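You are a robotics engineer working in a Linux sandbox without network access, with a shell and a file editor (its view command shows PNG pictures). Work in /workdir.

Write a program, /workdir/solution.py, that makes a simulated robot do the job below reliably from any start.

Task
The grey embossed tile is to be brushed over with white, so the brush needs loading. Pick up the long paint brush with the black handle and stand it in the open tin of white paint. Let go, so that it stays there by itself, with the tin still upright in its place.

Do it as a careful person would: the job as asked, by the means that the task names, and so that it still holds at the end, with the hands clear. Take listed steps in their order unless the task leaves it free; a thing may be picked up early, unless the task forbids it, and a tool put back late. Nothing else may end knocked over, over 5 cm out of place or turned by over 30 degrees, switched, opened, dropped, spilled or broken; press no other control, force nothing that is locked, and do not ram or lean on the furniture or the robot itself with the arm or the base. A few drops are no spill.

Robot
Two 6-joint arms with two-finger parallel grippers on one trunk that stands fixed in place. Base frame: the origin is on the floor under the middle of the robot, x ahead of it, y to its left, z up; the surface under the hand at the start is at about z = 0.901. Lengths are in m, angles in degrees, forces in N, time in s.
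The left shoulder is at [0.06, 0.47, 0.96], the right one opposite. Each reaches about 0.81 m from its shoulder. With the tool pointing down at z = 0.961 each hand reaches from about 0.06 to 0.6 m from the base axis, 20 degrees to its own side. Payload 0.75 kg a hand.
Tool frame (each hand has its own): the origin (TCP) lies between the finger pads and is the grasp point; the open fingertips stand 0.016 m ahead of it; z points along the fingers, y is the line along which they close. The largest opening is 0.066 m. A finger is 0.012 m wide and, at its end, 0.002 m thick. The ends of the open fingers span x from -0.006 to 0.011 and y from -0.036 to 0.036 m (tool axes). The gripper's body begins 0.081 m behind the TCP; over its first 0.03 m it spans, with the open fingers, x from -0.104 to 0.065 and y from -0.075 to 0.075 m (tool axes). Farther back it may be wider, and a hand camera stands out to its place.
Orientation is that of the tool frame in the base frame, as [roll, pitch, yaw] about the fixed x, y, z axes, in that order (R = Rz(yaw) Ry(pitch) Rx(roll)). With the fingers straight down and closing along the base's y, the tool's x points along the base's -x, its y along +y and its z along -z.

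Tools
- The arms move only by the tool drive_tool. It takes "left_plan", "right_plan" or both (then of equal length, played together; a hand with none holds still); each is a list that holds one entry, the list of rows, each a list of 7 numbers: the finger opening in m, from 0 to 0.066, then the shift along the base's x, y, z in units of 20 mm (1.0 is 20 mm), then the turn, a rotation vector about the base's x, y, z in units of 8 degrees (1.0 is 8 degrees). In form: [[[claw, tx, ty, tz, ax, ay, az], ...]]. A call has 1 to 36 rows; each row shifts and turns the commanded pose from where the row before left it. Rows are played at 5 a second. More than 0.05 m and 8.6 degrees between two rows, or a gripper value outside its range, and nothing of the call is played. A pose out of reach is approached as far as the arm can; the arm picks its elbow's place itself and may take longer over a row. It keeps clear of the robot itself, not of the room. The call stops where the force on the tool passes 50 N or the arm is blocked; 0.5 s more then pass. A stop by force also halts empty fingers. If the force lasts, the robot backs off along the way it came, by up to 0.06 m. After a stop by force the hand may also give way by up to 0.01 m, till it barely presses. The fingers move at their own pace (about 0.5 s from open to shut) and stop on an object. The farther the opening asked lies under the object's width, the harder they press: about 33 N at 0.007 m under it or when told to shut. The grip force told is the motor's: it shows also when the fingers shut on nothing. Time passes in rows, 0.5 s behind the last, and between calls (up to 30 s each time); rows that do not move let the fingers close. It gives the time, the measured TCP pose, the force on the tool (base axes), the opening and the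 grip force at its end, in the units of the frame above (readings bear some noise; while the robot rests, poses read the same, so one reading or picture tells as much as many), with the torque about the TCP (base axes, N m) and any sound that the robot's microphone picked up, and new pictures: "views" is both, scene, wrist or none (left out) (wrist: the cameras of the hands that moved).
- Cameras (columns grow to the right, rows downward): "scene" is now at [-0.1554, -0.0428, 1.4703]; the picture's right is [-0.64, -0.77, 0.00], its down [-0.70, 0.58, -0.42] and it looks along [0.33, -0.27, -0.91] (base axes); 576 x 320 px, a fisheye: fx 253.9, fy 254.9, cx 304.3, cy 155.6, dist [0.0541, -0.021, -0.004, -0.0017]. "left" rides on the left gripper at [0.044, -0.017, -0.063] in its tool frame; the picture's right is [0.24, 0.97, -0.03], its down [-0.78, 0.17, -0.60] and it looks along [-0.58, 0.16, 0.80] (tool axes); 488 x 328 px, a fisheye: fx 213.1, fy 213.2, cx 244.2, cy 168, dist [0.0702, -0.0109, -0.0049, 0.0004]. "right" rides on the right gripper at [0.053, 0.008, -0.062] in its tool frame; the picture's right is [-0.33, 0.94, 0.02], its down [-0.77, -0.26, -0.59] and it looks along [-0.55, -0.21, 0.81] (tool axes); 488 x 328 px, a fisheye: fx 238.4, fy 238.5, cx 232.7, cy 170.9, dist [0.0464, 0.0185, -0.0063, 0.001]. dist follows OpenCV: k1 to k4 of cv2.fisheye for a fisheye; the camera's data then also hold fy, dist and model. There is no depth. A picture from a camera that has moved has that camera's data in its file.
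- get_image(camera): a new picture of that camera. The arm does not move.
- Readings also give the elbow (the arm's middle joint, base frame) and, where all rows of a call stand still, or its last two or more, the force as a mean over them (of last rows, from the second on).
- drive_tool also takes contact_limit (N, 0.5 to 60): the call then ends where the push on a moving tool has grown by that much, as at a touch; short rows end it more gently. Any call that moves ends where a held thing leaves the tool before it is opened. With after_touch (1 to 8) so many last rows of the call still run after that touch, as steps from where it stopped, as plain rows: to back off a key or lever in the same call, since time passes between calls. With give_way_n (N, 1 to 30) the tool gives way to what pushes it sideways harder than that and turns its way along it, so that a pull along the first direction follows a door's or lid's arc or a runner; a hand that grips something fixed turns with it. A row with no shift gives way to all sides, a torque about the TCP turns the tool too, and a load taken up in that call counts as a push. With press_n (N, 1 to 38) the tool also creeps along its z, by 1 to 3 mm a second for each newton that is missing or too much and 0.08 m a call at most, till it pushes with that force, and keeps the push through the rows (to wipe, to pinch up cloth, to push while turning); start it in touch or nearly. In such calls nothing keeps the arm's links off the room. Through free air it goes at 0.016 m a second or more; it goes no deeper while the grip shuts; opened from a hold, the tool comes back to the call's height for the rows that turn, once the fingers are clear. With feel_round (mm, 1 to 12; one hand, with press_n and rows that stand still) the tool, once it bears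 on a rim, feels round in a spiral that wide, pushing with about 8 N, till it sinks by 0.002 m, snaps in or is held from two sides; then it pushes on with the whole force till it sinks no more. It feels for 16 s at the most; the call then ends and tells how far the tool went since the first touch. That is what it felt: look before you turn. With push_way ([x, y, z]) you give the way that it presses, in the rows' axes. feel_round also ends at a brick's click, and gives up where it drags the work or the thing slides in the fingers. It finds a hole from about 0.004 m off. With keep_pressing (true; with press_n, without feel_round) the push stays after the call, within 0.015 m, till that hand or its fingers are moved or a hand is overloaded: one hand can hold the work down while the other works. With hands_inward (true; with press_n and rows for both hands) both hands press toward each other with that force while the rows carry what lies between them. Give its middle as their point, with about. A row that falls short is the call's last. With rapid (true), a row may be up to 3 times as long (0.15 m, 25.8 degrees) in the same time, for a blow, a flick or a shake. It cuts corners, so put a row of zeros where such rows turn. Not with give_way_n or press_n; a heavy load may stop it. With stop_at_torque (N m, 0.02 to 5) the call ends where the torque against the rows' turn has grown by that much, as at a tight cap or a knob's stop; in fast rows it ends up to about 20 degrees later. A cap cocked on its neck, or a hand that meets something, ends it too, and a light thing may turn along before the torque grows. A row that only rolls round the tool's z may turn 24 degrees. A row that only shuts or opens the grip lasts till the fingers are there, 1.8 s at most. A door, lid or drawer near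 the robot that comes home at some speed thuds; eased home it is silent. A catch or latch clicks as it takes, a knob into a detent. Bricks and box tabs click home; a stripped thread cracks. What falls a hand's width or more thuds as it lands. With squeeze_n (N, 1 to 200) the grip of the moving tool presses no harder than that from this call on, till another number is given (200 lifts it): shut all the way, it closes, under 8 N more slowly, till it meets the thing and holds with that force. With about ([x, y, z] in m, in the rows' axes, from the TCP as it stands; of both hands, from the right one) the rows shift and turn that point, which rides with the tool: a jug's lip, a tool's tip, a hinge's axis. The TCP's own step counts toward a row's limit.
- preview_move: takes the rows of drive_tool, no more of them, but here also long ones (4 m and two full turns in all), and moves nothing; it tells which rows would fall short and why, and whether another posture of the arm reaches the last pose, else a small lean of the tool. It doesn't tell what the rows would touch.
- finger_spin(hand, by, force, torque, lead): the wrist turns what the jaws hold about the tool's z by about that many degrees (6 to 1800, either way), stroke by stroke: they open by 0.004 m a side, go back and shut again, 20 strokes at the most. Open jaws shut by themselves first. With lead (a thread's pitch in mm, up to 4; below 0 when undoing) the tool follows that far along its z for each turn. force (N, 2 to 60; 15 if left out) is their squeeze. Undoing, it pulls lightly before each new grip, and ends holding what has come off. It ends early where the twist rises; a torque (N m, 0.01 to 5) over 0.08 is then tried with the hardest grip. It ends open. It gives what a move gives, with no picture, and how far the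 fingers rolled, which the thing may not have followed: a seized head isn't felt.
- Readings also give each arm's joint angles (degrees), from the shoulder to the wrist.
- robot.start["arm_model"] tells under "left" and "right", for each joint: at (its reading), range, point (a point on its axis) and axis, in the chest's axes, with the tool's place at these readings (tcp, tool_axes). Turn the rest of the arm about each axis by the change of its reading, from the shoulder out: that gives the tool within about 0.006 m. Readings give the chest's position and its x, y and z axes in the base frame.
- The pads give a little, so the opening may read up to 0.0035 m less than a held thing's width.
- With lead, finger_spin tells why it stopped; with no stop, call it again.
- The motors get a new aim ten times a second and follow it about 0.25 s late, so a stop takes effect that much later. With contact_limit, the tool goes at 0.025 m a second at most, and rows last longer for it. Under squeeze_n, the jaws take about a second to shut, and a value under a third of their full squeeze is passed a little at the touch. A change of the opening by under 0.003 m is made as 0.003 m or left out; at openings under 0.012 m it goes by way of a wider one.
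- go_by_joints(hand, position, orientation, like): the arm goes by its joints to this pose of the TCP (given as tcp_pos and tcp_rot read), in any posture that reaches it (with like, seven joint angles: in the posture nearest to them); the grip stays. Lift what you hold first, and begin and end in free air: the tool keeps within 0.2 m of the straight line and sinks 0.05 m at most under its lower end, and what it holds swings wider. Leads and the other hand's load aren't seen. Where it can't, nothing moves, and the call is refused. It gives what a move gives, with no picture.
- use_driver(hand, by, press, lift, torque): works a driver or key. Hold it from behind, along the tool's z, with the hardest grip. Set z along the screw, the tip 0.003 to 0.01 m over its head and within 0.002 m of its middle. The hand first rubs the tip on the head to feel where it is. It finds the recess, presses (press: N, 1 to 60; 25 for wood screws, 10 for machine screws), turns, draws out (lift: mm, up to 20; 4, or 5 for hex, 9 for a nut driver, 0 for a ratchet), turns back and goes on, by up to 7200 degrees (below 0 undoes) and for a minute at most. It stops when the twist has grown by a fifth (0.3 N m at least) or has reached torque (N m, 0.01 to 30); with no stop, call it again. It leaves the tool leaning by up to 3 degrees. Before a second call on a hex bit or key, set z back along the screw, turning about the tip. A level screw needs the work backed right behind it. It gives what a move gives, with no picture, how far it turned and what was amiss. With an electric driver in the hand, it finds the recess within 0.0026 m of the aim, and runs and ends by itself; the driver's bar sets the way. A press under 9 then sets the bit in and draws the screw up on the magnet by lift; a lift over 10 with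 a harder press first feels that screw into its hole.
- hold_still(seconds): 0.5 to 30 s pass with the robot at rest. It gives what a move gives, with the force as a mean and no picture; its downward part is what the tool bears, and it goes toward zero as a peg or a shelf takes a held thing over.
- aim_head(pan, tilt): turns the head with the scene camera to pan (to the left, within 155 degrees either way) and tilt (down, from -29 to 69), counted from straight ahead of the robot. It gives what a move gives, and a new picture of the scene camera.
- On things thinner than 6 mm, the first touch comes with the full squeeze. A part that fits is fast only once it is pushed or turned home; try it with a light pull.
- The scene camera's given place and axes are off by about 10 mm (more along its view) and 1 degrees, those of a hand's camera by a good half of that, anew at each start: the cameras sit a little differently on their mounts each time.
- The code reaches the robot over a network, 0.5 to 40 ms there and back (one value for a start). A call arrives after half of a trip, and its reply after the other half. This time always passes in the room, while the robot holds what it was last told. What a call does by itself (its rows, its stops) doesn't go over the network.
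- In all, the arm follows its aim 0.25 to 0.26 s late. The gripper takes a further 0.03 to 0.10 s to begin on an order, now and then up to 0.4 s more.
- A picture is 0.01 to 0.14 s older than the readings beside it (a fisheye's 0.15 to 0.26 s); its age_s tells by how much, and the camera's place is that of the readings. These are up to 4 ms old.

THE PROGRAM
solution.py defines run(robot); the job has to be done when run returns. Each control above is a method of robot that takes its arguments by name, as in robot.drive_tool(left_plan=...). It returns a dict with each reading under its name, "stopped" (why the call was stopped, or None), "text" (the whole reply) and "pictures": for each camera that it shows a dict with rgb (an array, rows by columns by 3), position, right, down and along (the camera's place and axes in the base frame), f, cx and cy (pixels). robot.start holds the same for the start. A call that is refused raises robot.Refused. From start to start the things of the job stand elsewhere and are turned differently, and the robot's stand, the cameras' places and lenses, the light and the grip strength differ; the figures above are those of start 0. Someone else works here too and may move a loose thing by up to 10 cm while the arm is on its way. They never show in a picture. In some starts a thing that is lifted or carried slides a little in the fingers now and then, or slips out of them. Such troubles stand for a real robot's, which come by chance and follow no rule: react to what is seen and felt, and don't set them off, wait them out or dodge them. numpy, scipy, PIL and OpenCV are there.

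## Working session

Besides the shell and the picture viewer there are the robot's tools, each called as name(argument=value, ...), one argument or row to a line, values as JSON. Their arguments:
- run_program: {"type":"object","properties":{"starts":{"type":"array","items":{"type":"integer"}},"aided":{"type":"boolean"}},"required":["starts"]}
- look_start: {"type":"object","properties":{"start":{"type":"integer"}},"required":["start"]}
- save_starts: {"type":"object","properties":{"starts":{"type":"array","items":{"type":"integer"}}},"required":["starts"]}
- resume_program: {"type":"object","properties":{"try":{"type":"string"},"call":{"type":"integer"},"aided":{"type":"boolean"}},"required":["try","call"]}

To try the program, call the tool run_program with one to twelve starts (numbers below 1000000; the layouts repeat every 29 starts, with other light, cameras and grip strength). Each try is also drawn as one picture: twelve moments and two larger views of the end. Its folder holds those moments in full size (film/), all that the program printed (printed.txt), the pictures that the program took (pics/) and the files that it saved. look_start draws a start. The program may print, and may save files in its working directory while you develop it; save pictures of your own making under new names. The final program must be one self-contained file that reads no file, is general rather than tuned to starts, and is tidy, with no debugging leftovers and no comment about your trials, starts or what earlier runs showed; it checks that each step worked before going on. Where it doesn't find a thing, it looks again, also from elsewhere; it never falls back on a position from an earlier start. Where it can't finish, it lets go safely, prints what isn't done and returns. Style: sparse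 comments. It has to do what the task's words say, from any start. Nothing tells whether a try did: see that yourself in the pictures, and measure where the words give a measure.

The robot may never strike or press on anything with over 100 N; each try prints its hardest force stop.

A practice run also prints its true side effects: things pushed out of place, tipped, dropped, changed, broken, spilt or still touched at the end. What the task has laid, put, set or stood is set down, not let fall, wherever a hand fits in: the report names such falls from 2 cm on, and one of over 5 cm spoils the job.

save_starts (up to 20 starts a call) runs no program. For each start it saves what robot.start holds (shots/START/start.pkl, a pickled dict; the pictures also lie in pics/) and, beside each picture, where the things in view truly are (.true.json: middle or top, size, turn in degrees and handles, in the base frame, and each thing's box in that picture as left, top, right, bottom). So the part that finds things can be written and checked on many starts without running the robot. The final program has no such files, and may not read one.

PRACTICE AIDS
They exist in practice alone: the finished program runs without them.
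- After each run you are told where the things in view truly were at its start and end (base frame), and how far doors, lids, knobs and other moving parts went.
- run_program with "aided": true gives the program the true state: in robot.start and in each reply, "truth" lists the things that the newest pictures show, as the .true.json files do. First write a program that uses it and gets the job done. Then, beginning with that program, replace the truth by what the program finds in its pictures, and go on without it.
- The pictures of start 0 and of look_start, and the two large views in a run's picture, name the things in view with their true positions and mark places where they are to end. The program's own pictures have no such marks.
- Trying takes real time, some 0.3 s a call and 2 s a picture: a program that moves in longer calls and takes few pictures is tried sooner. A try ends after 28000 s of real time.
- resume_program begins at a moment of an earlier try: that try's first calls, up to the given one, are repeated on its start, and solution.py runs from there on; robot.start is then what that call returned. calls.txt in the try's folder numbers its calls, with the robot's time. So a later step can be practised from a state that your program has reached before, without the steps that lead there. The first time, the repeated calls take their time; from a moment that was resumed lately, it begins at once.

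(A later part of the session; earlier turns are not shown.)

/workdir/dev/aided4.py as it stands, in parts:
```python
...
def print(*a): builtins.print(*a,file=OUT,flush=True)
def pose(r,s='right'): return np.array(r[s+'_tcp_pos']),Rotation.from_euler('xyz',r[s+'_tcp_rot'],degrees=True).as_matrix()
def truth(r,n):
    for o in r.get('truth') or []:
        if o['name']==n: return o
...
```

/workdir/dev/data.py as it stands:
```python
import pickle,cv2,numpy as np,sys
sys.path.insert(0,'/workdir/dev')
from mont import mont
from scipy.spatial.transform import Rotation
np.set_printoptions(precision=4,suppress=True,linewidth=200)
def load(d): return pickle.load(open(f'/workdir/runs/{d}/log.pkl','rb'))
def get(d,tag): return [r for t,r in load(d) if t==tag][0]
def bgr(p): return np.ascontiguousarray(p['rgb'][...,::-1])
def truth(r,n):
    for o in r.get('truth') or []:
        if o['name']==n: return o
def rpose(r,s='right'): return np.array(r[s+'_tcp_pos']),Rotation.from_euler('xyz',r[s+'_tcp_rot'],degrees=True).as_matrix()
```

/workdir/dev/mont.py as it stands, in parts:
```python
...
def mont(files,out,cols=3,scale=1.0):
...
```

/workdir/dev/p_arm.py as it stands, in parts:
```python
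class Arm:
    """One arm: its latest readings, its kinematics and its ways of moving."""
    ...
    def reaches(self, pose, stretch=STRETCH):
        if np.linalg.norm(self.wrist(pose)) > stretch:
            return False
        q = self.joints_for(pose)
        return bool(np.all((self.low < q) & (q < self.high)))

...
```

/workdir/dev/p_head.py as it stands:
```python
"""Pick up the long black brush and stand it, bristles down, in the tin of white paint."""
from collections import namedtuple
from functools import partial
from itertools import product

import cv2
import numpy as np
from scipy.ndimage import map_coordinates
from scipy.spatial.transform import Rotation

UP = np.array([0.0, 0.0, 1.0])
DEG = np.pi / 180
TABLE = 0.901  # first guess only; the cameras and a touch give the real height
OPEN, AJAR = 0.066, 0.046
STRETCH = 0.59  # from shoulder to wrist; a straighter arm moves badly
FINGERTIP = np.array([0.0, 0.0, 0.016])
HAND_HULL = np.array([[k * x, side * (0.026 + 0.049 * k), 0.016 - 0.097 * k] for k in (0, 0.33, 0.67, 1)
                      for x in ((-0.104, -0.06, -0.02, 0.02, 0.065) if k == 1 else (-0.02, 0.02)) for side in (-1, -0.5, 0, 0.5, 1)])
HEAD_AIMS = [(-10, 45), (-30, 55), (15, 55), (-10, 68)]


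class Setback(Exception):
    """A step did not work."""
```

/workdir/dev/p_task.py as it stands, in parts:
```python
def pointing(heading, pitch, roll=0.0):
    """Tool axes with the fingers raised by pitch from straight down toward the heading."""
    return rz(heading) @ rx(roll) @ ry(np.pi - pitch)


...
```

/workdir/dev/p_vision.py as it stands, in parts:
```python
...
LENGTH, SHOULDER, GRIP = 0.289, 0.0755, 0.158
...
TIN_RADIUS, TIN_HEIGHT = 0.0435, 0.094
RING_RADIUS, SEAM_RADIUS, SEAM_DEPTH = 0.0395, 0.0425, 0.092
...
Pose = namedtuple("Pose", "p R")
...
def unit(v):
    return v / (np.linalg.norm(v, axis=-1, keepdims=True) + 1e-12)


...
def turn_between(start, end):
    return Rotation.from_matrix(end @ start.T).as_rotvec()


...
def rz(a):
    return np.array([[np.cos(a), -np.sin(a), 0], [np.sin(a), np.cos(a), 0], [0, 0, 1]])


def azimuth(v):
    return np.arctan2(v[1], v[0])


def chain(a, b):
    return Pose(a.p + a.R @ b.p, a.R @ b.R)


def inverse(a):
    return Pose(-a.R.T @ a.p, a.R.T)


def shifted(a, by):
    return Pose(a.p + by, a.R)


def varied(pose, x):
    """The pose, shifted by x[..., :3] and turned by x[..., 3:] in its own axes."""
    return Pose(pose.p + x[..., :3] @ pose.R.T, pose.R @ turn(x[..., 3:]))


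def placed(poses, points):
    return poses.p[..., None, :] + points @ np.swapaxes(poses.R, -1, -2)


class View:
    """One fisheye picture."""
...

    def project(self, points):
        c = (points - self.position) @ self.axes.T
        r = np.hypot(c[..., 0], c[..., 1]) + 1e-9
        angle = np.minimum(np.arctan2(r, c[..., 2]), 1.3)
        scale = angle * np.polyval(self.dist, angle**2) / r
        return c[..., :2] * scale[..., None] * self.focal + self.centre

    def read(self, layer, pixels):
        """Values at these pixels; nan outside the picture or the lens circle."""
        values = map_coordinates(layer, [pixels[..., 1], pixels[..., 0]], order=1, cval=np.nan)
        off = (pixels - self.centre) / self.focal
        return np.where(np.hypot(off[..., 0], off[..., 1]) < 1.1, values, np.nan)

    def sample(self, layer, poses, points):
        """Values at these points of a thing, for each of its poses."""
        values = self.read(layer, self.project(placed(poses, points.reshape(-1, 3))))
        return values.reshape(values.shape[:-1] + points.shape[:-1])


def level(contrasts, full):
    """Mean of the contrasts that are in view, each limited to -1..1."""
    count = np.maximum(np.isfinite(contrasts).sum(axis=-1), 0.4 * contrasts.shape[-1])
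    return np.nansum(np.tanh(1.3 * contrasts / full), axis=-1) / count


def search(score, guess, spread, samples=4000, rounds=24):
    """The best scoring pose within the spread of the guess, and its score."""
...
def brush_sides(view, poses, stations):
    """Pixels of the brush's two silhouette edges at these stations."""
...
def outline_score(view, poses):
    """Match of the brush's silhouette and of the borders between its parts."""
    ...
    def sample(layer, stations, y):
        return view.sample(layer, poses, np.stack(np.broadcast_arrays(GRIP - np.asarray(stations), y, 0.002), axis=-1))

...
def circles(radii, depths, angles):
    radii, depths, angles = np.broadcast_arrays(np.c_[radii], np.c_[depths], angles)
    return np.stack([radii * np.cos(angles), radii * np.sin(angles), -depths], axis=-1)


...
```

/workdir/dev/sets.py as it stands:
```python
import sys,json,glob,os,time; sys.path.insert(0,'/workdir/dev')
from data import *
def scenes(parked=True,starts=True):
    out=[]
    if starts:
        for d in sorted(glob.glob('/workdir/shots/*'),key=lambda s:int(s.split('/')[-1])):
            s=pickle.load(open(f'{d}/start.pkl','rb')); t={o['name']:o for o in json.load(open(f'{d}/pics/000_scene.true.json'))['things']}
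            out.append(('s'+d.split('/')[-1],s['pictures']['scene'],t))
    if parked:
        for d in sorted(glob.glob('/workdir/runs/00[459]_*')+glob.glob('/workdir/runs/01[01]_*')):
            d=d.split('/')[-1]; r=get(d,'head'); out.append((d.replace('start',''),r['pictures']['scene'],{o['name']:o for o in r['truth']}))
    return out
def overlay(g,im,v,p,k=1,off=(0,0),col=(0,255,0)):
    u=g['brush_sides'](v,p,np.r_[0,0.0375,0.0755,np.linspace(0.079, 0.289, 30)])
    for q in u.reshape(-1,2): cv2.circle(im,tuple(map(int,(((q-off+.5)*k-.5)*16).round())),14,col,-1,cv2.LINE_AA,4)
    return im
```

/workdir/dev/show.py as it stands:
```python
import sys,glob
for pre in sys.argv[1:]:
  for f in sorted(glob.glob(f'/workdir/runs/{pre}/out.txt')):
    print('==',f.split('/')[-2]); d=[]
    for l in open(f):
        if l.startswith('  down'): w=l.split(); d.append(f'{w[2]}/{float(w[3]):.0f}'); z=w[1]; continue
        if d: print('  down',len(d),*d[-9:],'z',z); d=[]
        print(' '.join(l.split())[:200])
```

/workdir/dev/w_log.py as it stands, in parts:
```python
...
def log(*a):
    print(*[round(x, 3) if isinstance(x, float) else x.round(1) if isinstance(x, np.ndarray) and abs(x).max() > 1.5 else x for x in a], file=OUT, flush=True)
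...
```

View /workdir/runs/010_start39/film.png

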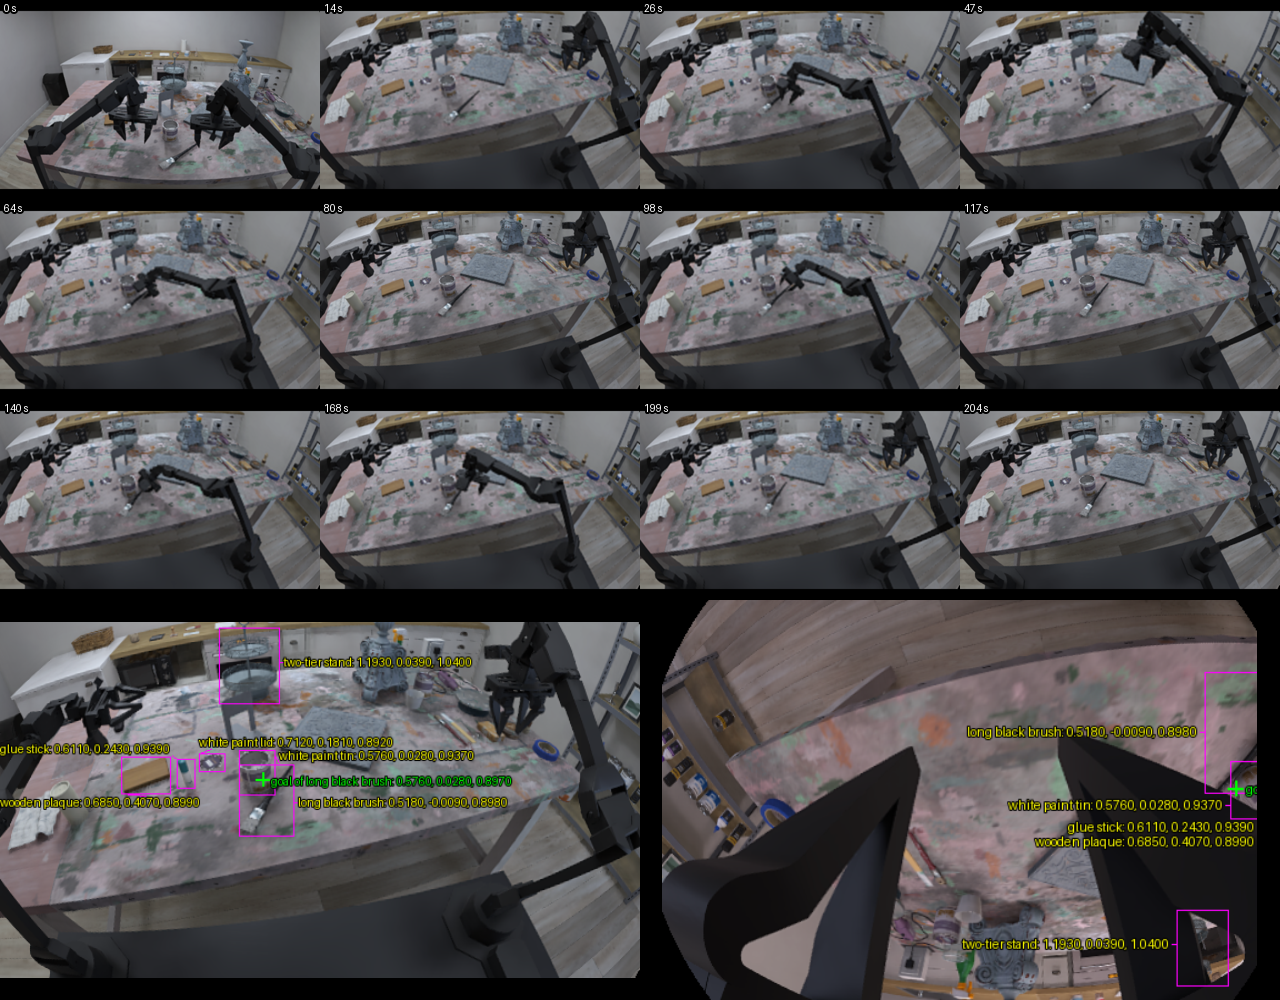

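```bash
cd /workdir && cat > /tmp/g.py <<'E'
import sys; sys.path.insert(0,'dev')
from sets import *
from collections import Counter
exec(''.join(open(f'dev/p_{n}.py').read() for n in ('head','vision','arm','task')))
class Rb: pass
rng=np.random.default_rng(0)
def best(arm,B,tin,flips,pitches,alongs):
    for roll in (0,7,14,20,26,34):
      for sg,al,pi,fl in product((1,-1) if roll else (1,),alongs,pitches,flips):
        g=Pose(B.p+al*B.R[:,0]+0.008*UP,pointing(azimuth(B.R[:,0])+fl,pi*DEG,sg*roll*DEG))
        hull=placed(g,HAND_HULL)-tin
        if np.maximum(np.hypot(hull[:,0],hull[:,1])-TIN_RADIUS,hull[:,2]).min()>0.015 and arm.reaches(g,0.58): return roll
    return 99
C=[Counter() for _ in range(3)]
for i in range(29):
    rb=Rb(); rb.start=pickle.load(open(f'shots/{i}/start.pkl','rb')); T={o['name']:o for o in json.load(open(f'shots/{i}/pics/000_scene.true.json'))['things']}
    a=Arm(rb,'right'); l=Arm(rb,'left'); b=T['long black brush']; tin=np.array(T['white paint tin']['centre'])+0.047*UP; y=b['yaw']*DEG
    for k in range(20):
        B=Pose(np.array(b['centre'])-rz(y)[:,0]*0.0135+rz(rng.uniform(0,7))[:,0]*rng.uniform(.05,.1),rz(y))
        if np.linalg.norm((placed(B,np.c_[np.linspace(-.131,.158,30),np.zeros((30,2))])-tin)[:,:2],axis=1).min()<0.06: continue
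        C[0][best(a,B,tin,(0,),(25,20),(0,-.012,.012))]+=1
        any_=((0,np.pi),(25,12,0,-12,-25,-35),(0,-.03,.03,-.06))
        r=best(a,B,tin,*any_); C[1][r]+=1; C[2][min(r,best(l,B,tin,*any_)) if r else 0]+=1
for n,c in zip(('good grasp right','any grasp right','any grasp either arm'),C): print(n,sorted(c.items()))
E
python3 /tmp/g.py; cat > /tmp/a.py <<'E'
import sys; sys.path.insert(0,'dev')
from sets import *
exec(open('dev/p_head.py').read()+open('dev/p_vision.py').read())
ims=[]
for d in ['010_start35','010_start54']:
  for t,r in [x for x in load(d) if 'close_look' in x[0]][-3:]:
    b=truth(r,'long black brush'); pic=r['pictures']['right']; v=View(pic); R=rz(b['yaw']*DEG); g=Pose(np.array(b['centre'])-R[:,0]*0.0135,R)
    p,sc=search(partial(outline_score,v),g,[0.03,0.03,0.015,0,5*DEG,10*DEG]); print(d,(R.T@(p.p-g.p)*1000).round(),sc,b['size'])
    ims.append(overlay(globals(),bgr(pic).copy(),v,p))
mont(ims,'/tmp/m.png',3,1.1)
E
python3 /tmp/a.py
```

```text
good grasp right [(0, 511), (7, 11), (14, 11), (20, 2), (26, 1), (34, 3), (99, 15)]
any grasp right [(0, 525), (7, 9), (14, 11), (20, 3), (26, 3), (34, 2), (99, 1)]
any grasp either arm [(0, 541), (7, 7), (14, 3), (34, 2), (99, 1)]
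010_start35 [ 16.   5. -11.] 0.5035135862863425 [0.289, 0.039, 0.015]
010_start35 [ 5. 16. -1.] 0.5658276613198576 [0.289, 0.039, 0.015]
010_start35 [13. 14. -1.] 0.5099009266515339 [0.289, 0.039, 0.015]
010_start54 [ -2. -11. -11.] 0.6815676420927047 [0.289, 0.039, 0.015]
010_start54 [-14.  -6.   3.] 0.5630791651501375 [0.289, 0.039, 0.015]
010_start54 [ 2. -4. -6.] 0.4747618532180786 [0.289, 0.039, 0.015]
```

View /tmp/m.png

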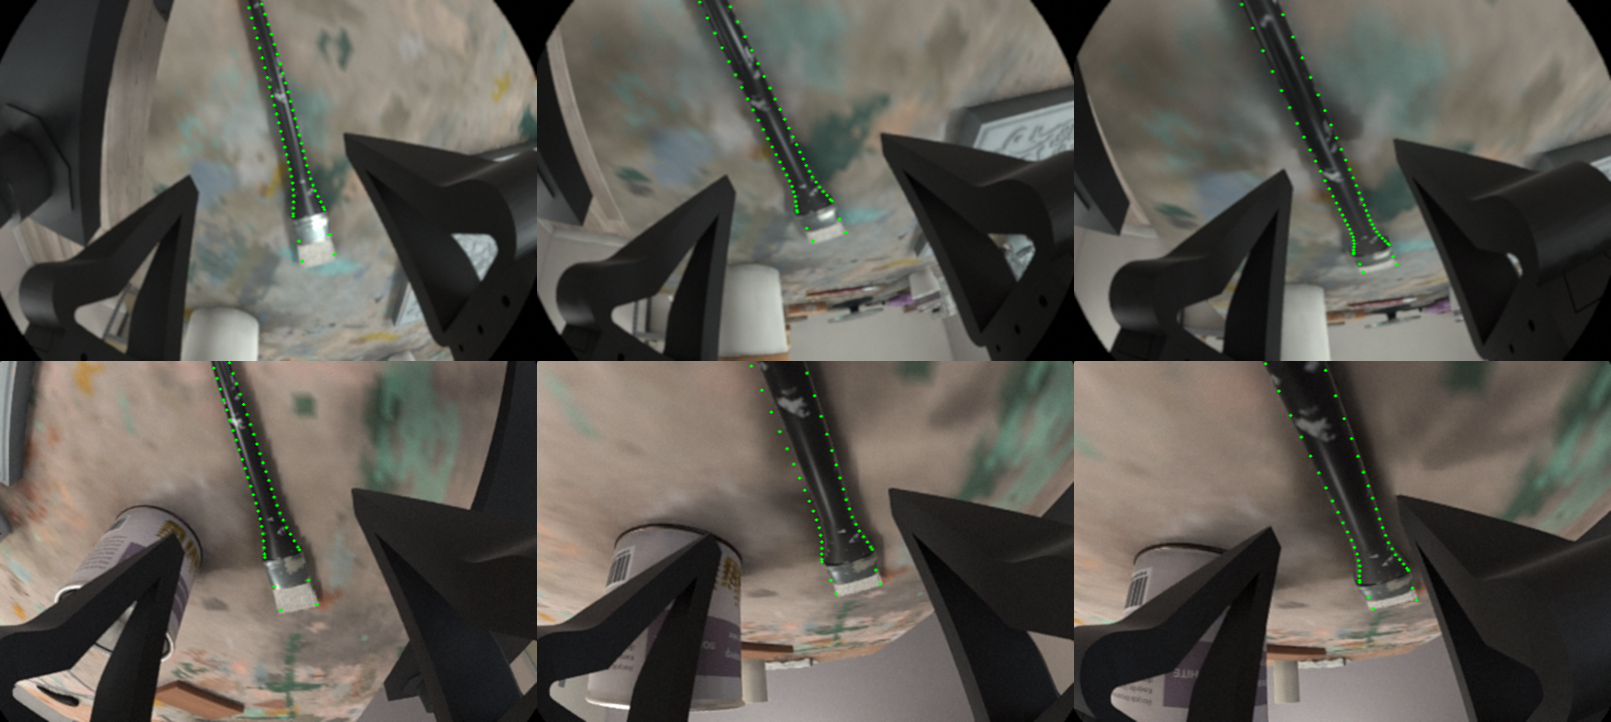

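```bash
cd /workdir && python3 dev/show.py 010_start35 | sed -n '11,22p'; cat >> dev/sets.py <<'E'
def watches(pats=('009','010')):
    """per run: name, first scene pic, first left pic, tin (scene estimate), [(left, scene, fit)], last left, last scene"""
    out=[]
    for d in sorted(sum([glob.glob(f'/workdir/runs/{p}*') for p in pats],[])):
        d=d.split('/')[-1]; L=load(d); W=[]; le=[]; sc=[]
        for t,r in L:
            P=r.get('pictures') or {}
            if 'left' in P: le.append(P['left'])
            if 'scene' in P: sc.append(P['scene'])
            if t=='fit': W.append((le[-1],sc[-1],r))
        if W: out.append((d[9:],sc[0],le[0],W[0][2]['tin'],W,le[-1],sc[-1]))
    return out
def crop(pic,u,half,k):
    return cv2.resize(cv2.getRectSubPix(bgr(pic),(2*half+1,2*half+1),(round(u[0]),round(u[1]))),None,fx=k,fy=k,interpolation=cv2.INTER_CUBIC),np.round(u)-half
E
cat > /tmp/a.py <<'E'
import sys; sys.path.insert(0,'dev')
from sets import *
exec(open('dev/p_head.py').read()+open('dev/p_vision.py').read())
ims=[]
for n,sc,le,tin,W,_,_ in watches():
    v=View(le); im,o=crop(le,v.project(tin[0]-0.02*UP),55,2.4); cv2.putText(im,n,(2,12),0,0.45,(0,255,255),1)
    for q in v.project(tin[0]+circles([.0435],[0],np.arange(0,6.3,.3))[0]): cv2.circle(im,tuple(map(int,(q-o+.5)*2.4)),1,(0,255,0),-1)
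    ims.append(im)
mont(ims,'/tmp/m.png',5,1)
E
python3 /tmp/a.py
```

```text
grasp 0 25 0 0 0.193
look [ 27.4 15.2 -15. ] [ 0.896 0.76 -0.635] 0.478
SETBACK the brush is not where it was seen
grasp 0 25 0 0 0.193
look [ 28.2 14.6 -15. ] [ 1.465 1.242 -0.601] 0.502
grasp 0 25 0 0 0.186
look [-10.5 -11.8 5.1] [-3.8 -3.2 1.4] 0.418
grasp 0 25 0 0 0.198
look [ 7.3 -2.3 0.6] [-3.1 -2.7 0.3] 0.403
  down 5 2.3/6 3.1/6 3.9/6 1.7/7 0.2/13 z 0.916
shut 0.011 12.9 [-5.1 1.6 -7.9]
watch [ -0.7 7.9 -22.5] 75.0 112 tip [-30. -38.7 43. ] 0.011
```

View /tmp/m.png

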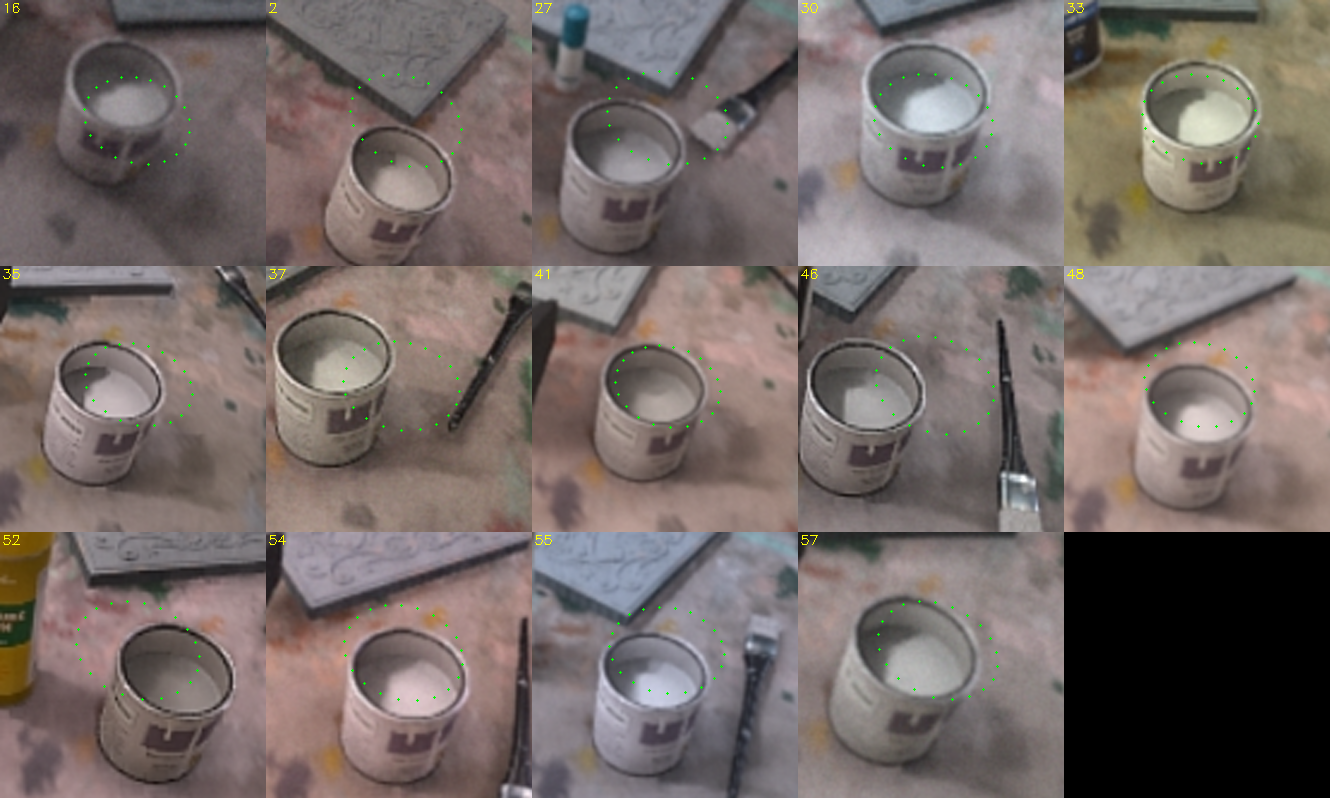

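```bash
cd /workdir && python3 - <<'E'
s=open('dev/p_vision.py').read()
s+='''

def near_tin_score(view, poses):
    """Match of the tin from near: a dark ring inside the light rim, and a dark seam at the foot."""
    ring = view.sample(view.tone, poses, circles(RING_RADIUS + np.array([-0.005, 0, 0.004]), [0], np.arange(0, 360, 10) * DEG))
    facing = azimuth(view.position - poses.p.reshape(-1, 3).mean(axis=0))
    foot = view.sample(view.tone, poses, circles([TIN_RADIUS], SEAM_DEPTH + np.array([-0.008, 0, 0.008]), facing + np.linspace(-60, 60, 12) * DEG))
    valley = np.c_[[-0.2, 0.2]]
    return level(np.diff(ring, axis=-2), valley) @ [0.35, 0.45] + level(np.diff(foot, axis=-2), valley) @ [0.12, 0.08]
'''
s=s.replace('''    def project(self, points):''','''    def moved(self, by):
        self.position, axes = chain(by, Pose(self.position, self.axes.T))
        self.axes = axes.T
        return self

    def project(self, points):''')
open('dev/p_vision.py','w').write(s)
E
cat > dev/t_two.py <<'E'
import sys; sys.path.insert(0,'dev')
from sets import *
exec(open('dev/p_head.py').read()+open('dev/p_vision.py').read())
ims=[]; E=[]
for n,sc,le,tin,W,_,_ in watches():
    tin=Pose(*tin); le=W[0][0]; v=View(le)
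    s=unit(tin.p-v.position); 
    f=search(partial(near_tin_score,v),tin,[.08,.08,.04,0,0,0],12000)
    f=search(partial(near_tin_score,v),f.pose,[.02,.02,.02,6*DEG,6*DEG,0],1000) if 'tilt' in sys.argv else f
    fix=chain(tin,inverse(f.pose)); line=f'{n:3} tin {((f.pose.p-tin.p)*1000).round().astype(int)} d{(f.pose.p-tin.p)@s*1000:.0f} {(turn_between(tin.R,f.pose.R)/DEG).round().astype(int)[:2]} {f.score:.2f}'
    for k in (0,2):
        l,c,r=W[k]; vs=[View(l).moved(fix),View(c)]; g=Pose(*r['guess']); T=Pose(*r['true'])
        b=search(lambda p:sum(outline_score(x,p) for x in vs)/2,g,[.04,.04,.04,0,20*DEG,10*DEG],6000)
        e=(b.pose.p+GRIP*b.pose.R[:,0]-T.p-GRIP*T.R[:,0])*1000; E.append(e)
        line+=f' | tip {e.round().astype(int)} ax {((b.pose.R[:,0]-T.R[:,0])/DEG).round().astype(int)[:2]} '+' '.join(f'{outline_score(x,b.pose):.2f}' for x in vs)
    im,o=crop(l,vs[0].project(tin.p+0.06*UP+[-.03,0,0]),70,1.9); overlay(globals(),im,vs[0],b.pose,1.9,o); cv2.putText(im,n,(2,12),0,0.45,(0,255,255),1)
    for q in vs[0].project(tin.p+circles([RING_RADIUS],[0],np.arange(0,6.3,.4))[0]): cv2.circle(im,tuple(map(int,(q-o+.5)*1.9)),1,(0,0,255),-1)
    ims.append(im)
    im,o=crop(c,vs[1].project(tin.p+0.11*UP+[0,-.04,0]),53,2.5); ims.append(overlay(globals(),im,vs[1],b.pose,2.5,o))
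    print(line)
print(np.median(E,0),np.std(E,0))
mont(ims,'/tmp/m.png',6,1)
E
python3 dev/t_two.py
```

```text
16  tin [23 -9 17] d-2 [0 0] 0.33 | tip [-7  2  4] ax [5 0] 0.60 0.70 | tip [2 0 4] ax [ 5 -1] 0.63 0.69
2   tin [-16  25 -33] d6 [0 0] 0.49 | tip [-2 -2  0] ax [0 0] 0.65 0.72 | tip [-1 -4  4] ax [0 0] 0.65 0.68
27  tin [ 25  15 -29] d13 [0 0] 0.44 | tip [-5  1  0] ax [2 0] 0.60 0.66 | tip [-1 -1  6] ax [3 0] 0.60 0.63
30  tin [ 9 -4 24] d-15 [0 0] 0.65 | tip [ 1 -1  2] ax [-1  0] 0.65 0.69 | tip [ 3 -2  1] ax [0 0] 0.66 0.67
33  tin [  0 -10   1] d6 [0 0] 0.61 | tip [ 3 -6  3] ax [-3  1] 0.62 0.71 | tip [ 2 -1 -2] ax [-3  1] 0.64 0.65
35  tin [23  2 -6] d3 [0 0] 0.62 | tip [-4  1  0] ax [1 1] 0.67 0.72 | tip [-3 -1 -1] ax [1 0] 0.64 0.63
37  tin [52  0 16] d-8 [0 0] 0.64 | tip [-1  2 -2] ax [2 1] 0.71 0.65 | tip [-1  0  1] ax [1 1] 0.71 0.62
41  tin [ 11  -5 -10] d11 [0 0] 0.61 | tip [-1 -6  2] ax [ 2 -2] 0.46 0.61 | tip [ 3 -5  0] ax [ 2 -2] 0.60 0.73
46  tin [ 45  13 -24] d13 [0 0] 0.60 | tip [-2 -6  0] ax [ 0 -1] 0.56 0.65 | tip [-3 -1  6] ax [0 1] 0.59 0.70
48  tin [ -5  12 -13] d2 [0 0] 0.49 | tip [-3  1  1] ax [0 1] 0.41 0.69 | tip [-2  0  4] ax [0 1] 0.50 0.73
52  tin [-31 -11 -13] d12 [0 0] 0.86 | tip [ 1 -2  1] ax [-2  2] 0.58 0.72 | tip [2 0 0] ax [-1  2] 0.62 0.77
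54  tin [-11   9 -13] d4 [0 0] 0.64 | tip [ 5 -2  2] ax [-3  2] 0.59 0.73 | tip [ 3 -1  2] ax [-3  2] 0.62 0.67
55  tin [  8   5 -30] d19 [0 0] 0.46 | tip [-6 -3 -1] ax [ 2 -1] 0.65 0.78 | tip [-4 -5  2] ax [ 2 -1] 0.63 0.78
57  tin [13 13  7] d-14 [0 0] 0.50 | tip [-4  3  3] ax [ 2 -1] 0.56 0.71 | tip [-2  1  1] ax [ 2 -2] 0.59 0.74
[-1.3762 -0.9621  1.2285] [2.9096 2.6076 2.1206]
```

View /tmp/m.png

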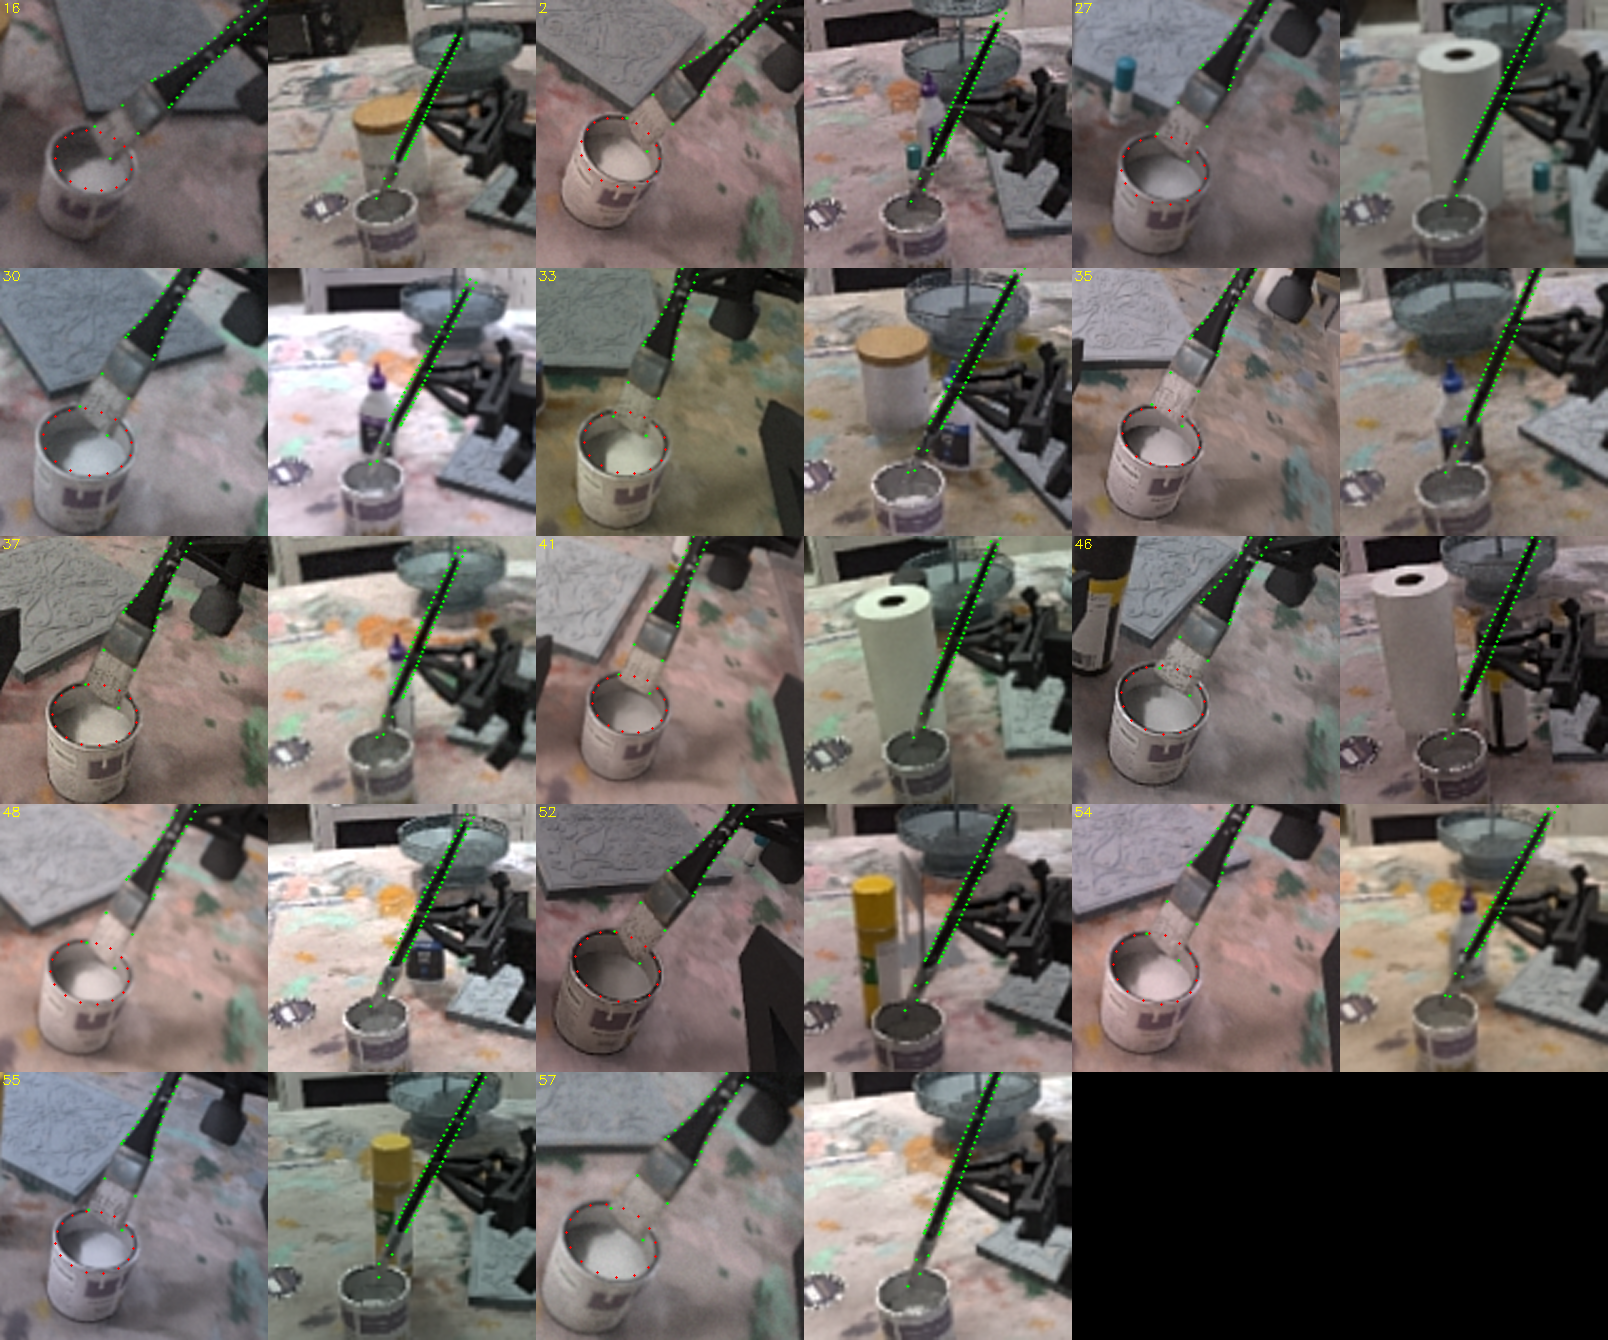

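```bash
cd /workdir && cat > dev/t_stress.py <<'E'
import sys; sys.path.insert(0,'dev')
from sets import *
exec(open('dev/p_head.py').read()+open('dev/p_vision.py').read())
rng=np.random.default_rng(3); out=[]
for n,sc,le,tin,W,_,_ in watches():
    tin=Pose(*tin); l,c,r=W[0]; v=View(l)
    f=search(partial(near_tin_score,v),tin,[.08,.08,.04,0,0,0],12000); u=v.project(f.pose.p)
    if sys.argv[1]=='tin':
        false=search(lambda p:np.where(np.linalg.norm(v.project(p.p)-u,axis=-1)>5,near_tin_score(v,p),-1),tin,[.1,.1,.04,0,0,0],20000)
        fs=[search(partial(near_tin_score,v),shifted(f.pose,rng.uniform(-1,1,3)*[.06,.06,.02]),[.08,.08,.04,0,0,0],12000) for k in range(6)]
        out.append(f'{n} {f.score:.2f}/{false.score:.2f} miss {sum(np.linalg.norm(v.project(x.pose.p)-u)>2 for x in fs)}')
    else:
        vs=[v.moved(chain(tin,inverse(f.pose))),View(c)]; T=Pose(*r['true']); s=n+':'
        for k in range(8):
            g=varied(T,rng.uniform(-1,1,6)*[.04,.04,.04,0,25*DEG,6*DEG]); t=time.time()
            b=fit_held(vs,g,[.055,.055,.055,0,30*DEG,10*DEG]) if 'fit_held' in globals() else search(lambda p:sum(outline_score(x,p) for x in vs)/2,g,[.055,.055,.055,0,30*DEG,10*DEG],8000)
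            e=np.linalg.norm(b.pose.p+GRIP*b.pose.R[:,0]-T.p-GRIP*T.R[:,0])*1000
            s+=f' {e:.0f}'+(f'({outline_score(vs[0],b.pose):.2f},{outline_score(vs[1],b.pose):.2f})' if e>10 else '')
        out.append(s)
print(' | '.join(out))
E
export OMP_NUM_THREADS=1; python3 dev/t_stress.py tin > /tmp/o0 & time python3 dev/t_stress.py brush; wait; cat /tmp/o0
```

```text
16: 8 8 8 8 8 8 8 8 | 2: 3 3 3 3 3 3 3 3 | 27: 5 5 5 5 5 5 5 5 | 30: 3 2 3 3 3 3 3 3 | 33: 7 7 7 7 7 7 7 7 | 35: 4 3 4 4 4 4 4 3 | 37: 3 3 3 3 3 3 3 3 | 41: 6 7 7 6 80(0.12,0.77) 7 6 12(0.36,0.64) | 46: 6 7 6 7 6 6 6 46(0.42,0.59) | 48: 3 3 3 3 3 3 3 3 | 52: 3 3 3 3 3 3 3 3 | 54: 6 6 6 6 6 6 6 6 | 55: 7 7 7 7 7 7 7 7 | 57: 6 7 6 6 7 6 6 7
16 0.33/0.22 miss 0 | 2 0.49/0.33 miss 0 | 27 0.44/0.31 miss 0 | 30 0.65/0.29 miss 0 | 33 0.61/0.28 miss 0 | 35 0.62/0.31 miss 0 | 37 0.64/0.33 miss 0 | 41 0.61/0.33 miss 0 | 46 0.60/0.34 miss 0 | 48 0.49/0.30 miss 0 | 52 0.86/0.39 miss 0 | 54 0.64/0.33 miss 0 | 55 0.46/0.30 miss 0 | 57 0.50/0.30 miss 0
real	1m46.049s
user	2m23.351s
sys	0m0.311s
```

```bash
cd /workdir && cat > /tmp/tune2.py <<'E'
import sys; sys.path.insert(0,'dev')
from sets import *
exec(open('dev/p_head.py').read()+open('dev/p_vision.py').read())
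D=[]
for n,sc,le,tin,W,_,_ in watches():
    tin=Pose(*tin); v=View(W[0][0]); f=search(partial(near_tin_score,v),tin,[.08,.08,.04,0,0,0],12000); D.append((v,tin,f.pose))
def make(full,wv,wr,wf,wp):
    def score(view,poses):
        ring=view.sample(view.tone,poses,circles(RING_RADIUS+np.array([-0.005,0,0.004,0.009]),[0],np.arange(0,360,10)*DEG))
        facing=azimuth(view.position-poses.p.reshape(-1,3).mean(axis=0))
        foot=view.sample(view.tone,poses,circles([TIN_RADIUS],SEAM_DEPTH+np.array([-0.008,0,0.008]),facing+np.linspace(-60,60,12)*DEG))
        dip=lambda t:level(np.minimum(t[...,0,:],t[...,2,:])-t[...,1,:],full)
        far=facing+np.pi+np.linspace(-50,50,7)*DEG
        pt=view.sample(view.tone,poses,circles([0.04,0.02],[0.012,0.04],far))
        return wv*dip(ring[...,:3,:])+wr*level(ring[...,2,:]-ring[...,1,:],2*full)+wf*dip(foot)+wp*level(pt[...,1,:]-pt[...,0,:],0.3)
    return score
T={'a':(0.1,.5,.3,.2,0),'b':(0.06,.5,.3,.2,0),'c':(0.06,.3,.4,.15,.15),'d':(0.1,.3,.4,.15,.15),'e':(0.04,.2,.5,.15,.15),'f':(0.06,.3,.35,.25,.1)}
for k in list(T)[int(sys.argv[1])::2]:
    s=make(*T[k]); A=[]
    for v,tin,p in D:
        u=v.project(p.p); t=search(partial(s,v),p,[.008,.008,.008,0,0,0],500,8)
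        A.append((t.score,search(lambda q:np.where(np.linalg.norm(v.project(q.p)-u,axis=-1)>5,s(v,q),-1),tin,[.1,.1,.04,0,0,0],12000,12).score))
    A=np.array(A); print(k,T[k],'true min',A[:,0].min().round(2),'false max',A[:,1].max().round(2),'margins',np.sort(A[:,0]-A[:,1])[:5].round(2))
E
export OMP_NUM_THREADS=1; python3 /tmp/tune2.py 0 > /tmp/o0 & python3 /tmp/tune2.py 1; wait; cat /tmp/o0
cat > /tmp/a.py <<'E'
import sys; sys.path.insert(0,'dev')
from sets import *
exec(open('dev/p_head.py').read()+open('dev/p_vision.py').read())
def change(v,b):
    d=np.stack([v.tone-b.tone,2*(v.redness-b.redness)]); d-=np.median(d,axis=(1,2),keepdims=True); return np.hypot(*d)
for n,sc,le,tin,W,l2,c2 in watches():
    tin=Pose(*tin); f=search(partial(near_tin_score,View(le)),tin,[.08,.08,.04,0,0,0],12000); fix=chain(tin,inverse(f.pose)); line=n
    for l,c in ((l2,c2),W[0][:2]):
        vs=[View(l).moved(fix),View(c)]; ch=[change(vs[0],View(le)),change(vs[1],View(sc))]
        A=np.array(list(product(np.arange(0,360,2),np.arange(22,42,1),(-.008,0,.008),(0.022,0.03))))
        R=Rotation.from_euler('ZY',np.c_[A[:,0],90-A[:,1]],degrees=True).as_matrix()
        P=Pose(tin.p-A[:,3:]*unit(R[:,:,0]*[1,1,0])+A[:,2:3]*R[:,:,1]-0.045*R[:,:,0],R); S=[]
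        for v,layer in zip(vs,ch):
            a,b=brush_sides(v,P,np.linspace(0.13,0.28,14)); o=3*unit(a-b)
            S.append(level(v.read(layer,(a+b)/2)-np.maximum(v.read(layer,a+o),v.read(layer,b-o)),0.15))
        S=np.array(S); k=np.argmax(S.min(0)); line+=f' | {A[k]} {S[:,k].round(2)}'
    print(line)
E
python3 /tmp/a.py
```

```text
b (0.06, 0.5, 0.3, 0.2, 0) true min 0.11 false max 0.22 margins [0.03 0.19 0.2  0.21 0.22]
d (0.1, 0.3, 0.4, 0.15, 0.15) true min 0.29 false max 0.27 margins [0.11 0.17 0.2  0.26 0.26]
f (0.06, 0.3, 0.35, 0.25, 0.1) true min 0.28 false max 0.21 margins [0.16 0.26 0.31 0.32 0.33]
a (0.1, 0.5, 0.3, 0.2, 0) true min 0.07 false max 0.23 margins [0.02 0.16 0.18 0.19 0.2 ]
c (0.06, 0.3, 0.4, 0.15, 0.15) true min 0.31 false max 0.28 margins [0.13 0.18 0.26 0.26 0.29]
e (0.04, 0.2, 0.5, 0.15, 0.15) true min 0.39 false max 0.32 margins [0.17 0.17 0.28 0.28 0.28]
16 | [60.    38.     0.008  0.03 ] [0.78 0.83] | [36.    35.     0.     0.022] [0.2  0.26]
2 | [62.    38.     0.008  0.03 ] [0.82 0.91] | [66.    24.     0.008  0.022] [0.36 0.72]
27 | [54.    38.    -0.008  0.03 ] [0.98 0.97] | [40.    26.    -0.008  0.022] [0.45 0.82]
30 | [54.    36.    -0.008  0.03 ] [0.92 0.91] | [44.    28.    -0.008  0.022] [0.12 0.18]
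33 | [70.   40.    0.    0.03] [0.69 0.89] | [114.     31.      0.008   0.022] [0.15 0.76]
35 | [64.    39.    -0.008  0.03 ] [0.74 0.72] | [254.     39.      0.      0.022] [0.09 0.1 ]
37 | [68.    39.     0.008  0.03 ] [0.84 0.91] | [340.     40.     -0.008   0.03 ] [0.13 0.15]
41 | [66.   41.    0.    0.03] [0.89 0.8 ] | [84.    33.     0.008  0.022] [0.27 0.15]
46 | [76.    41.     0.008  0.022] [0.57 0.53] | [280.     30.      0.008   0.03 ] [0.23 0.13]
48 | [60.   40.    0.    0.03] [0.89 0.85] | [64.    26.     0.008  0.022] [0.18 0.29]
52 | [60.    37.     0.008  0.03 ] [0.65 0.93] | [12.    25.     0.008  0.03 ] [0.13 0.11]
54 | [64.   41.    0.    0.03] [0.89 0.85] | [66.    23.     0.008  0.03 ] [0.21 0.46]
55 | [62.    39.    -0.008  0.03 ] [0.86 0.92] | [62.    22.    -0.008  0.022] [0.21 0.5 ]
57 | [70.    38.     0.008  0.03 ] [0.73 0.86] | [42.    31.    -0.008  0.03 ] [0.15 0.36]
```

```bash
cd /workdir && cat > /tmp/a.py <<'E'
import sys; sys.path.insert(0,'dev')
from sets import *
A=[]
for d in sorted(glob.glob('runs/0*')):
    if not os.path.exists(d+'/log.pkl'): continue
    L=[x for x in load(d[5:]) if 'right_tcp_pos' in x[1]]
    for (t0,r0),(t,r) in zip(L,L[1:]):
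        b=truth(r,'long black brush')
        if b and r0['right_gripper_width']>0.03 and 0.004<r['right_gripper_width']<0.03 and r['right_finger_force']>10:
            y=np.radians(b['yaw']); p,R=rpose(r); c=p+R[:,2]*0.009; s=0.1445-(c-b['centre'])[:2]@[np.cos(y),np.sin(y)]
            A.append((round(r['right_gripper_width']*1000,1),round(s*1000),round(r['right_finger_force']),d[6:8]+'_'+d[14:]))
print(' | '.join('%s s%s f%s %s'%a for a in sorted(A)))
E
python3 /tmp/a.py
```

```text
9.9 s226 f33 08_16 | 10.9 s199 f31 10_35 | 12.4 s167 f33 05_3 | 12.4 s168 f33 09_27 | 12.4 s169 f33 05_27 | 12.5 s167 f33 05_10 | 12.6 s165 f33 10_55 | 12.6 s166 f30 05_7 | 12.6 s166 f33 05_12 | 12.6 s167 f33 05_4 | 12.6 s169 f30 05_9 | 12.7 s162 f33 09_2 | 12.8 s167 f33 05_17 | 12.8 s167 f33 05_6 | 12.9 s154 f33 08_12 | 12.9 s154 f33 08_12 | 12.9 s156 f33 08_12 | 12.9 s165 f33 05_16 | 13.0 s154 f33 08_19 | 13.0 s155 f33 08_19 | 13.1 s157 f33 08_16 | 13.2 s156 f33 03_0 | 13.3 s150 f33 04_2 | 13.3 s150 f33 08_19 | 13.3 s150 f33 10_57 | 13.3 s151 f33 07_8 | 13.3 s151 f33 08_12 | 13.3 s151 f33 08_19 | 13.3 s151 f33 08_19 | 13.3 s152 f33 08_19 | 13.3 s152 f33 08_3 | 13.3 s152 f33 08_3 | 13.3 s153 f33 08_12 | 13.3 s153 f33 08_12 | 13.3 s153 f33 08_17 | 13.3 s153 f33 10_30 | 13.3 s154 f33 08_17 | 13.3 s154 f33 08_4 | 13.3 s154 f34 09_16 | 13.3 s157 f33 08_16 | 13.3 s157 f33 08_16 | 13.4 s148 f34 10_48 | 13.4 s151 f30 10_54 | 13.4 s151 f33 04_0 | 13.4 s151 f33 07_10 | 13.4 s154 f33 04_5 | 13.5 s150 f32 08_3 | 13.5 s150 f33 08_3 | 13.5 s150 f33 08_3 | 13.5 s151 f33 10_41 | 13.5 s152 f33 08_3 | 13.6 s149 f33 07_17 | 13.6 s150 f33 08_4 | 13.6 s151 f33 08_17 | 13.6 s151 f33 08_17 | 13.6 s151 f33 08_17 | 13.6 s151 f33 08_4 | 13.6 s151 f33 08_4 | 13.6 s151 f33 08_4 | 13.6 s152 f33 07_16 | 13.6 s152 f33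 08_4 | 13.7 s138 f33 10_37 | 13.8 s149 f33 08_16 | 13.9 s139 f33 10_52 | 13.9 s140 f31 10_33 | 13.9 s143 f33 10_52 | 14.1 s139 f34 10_46
```

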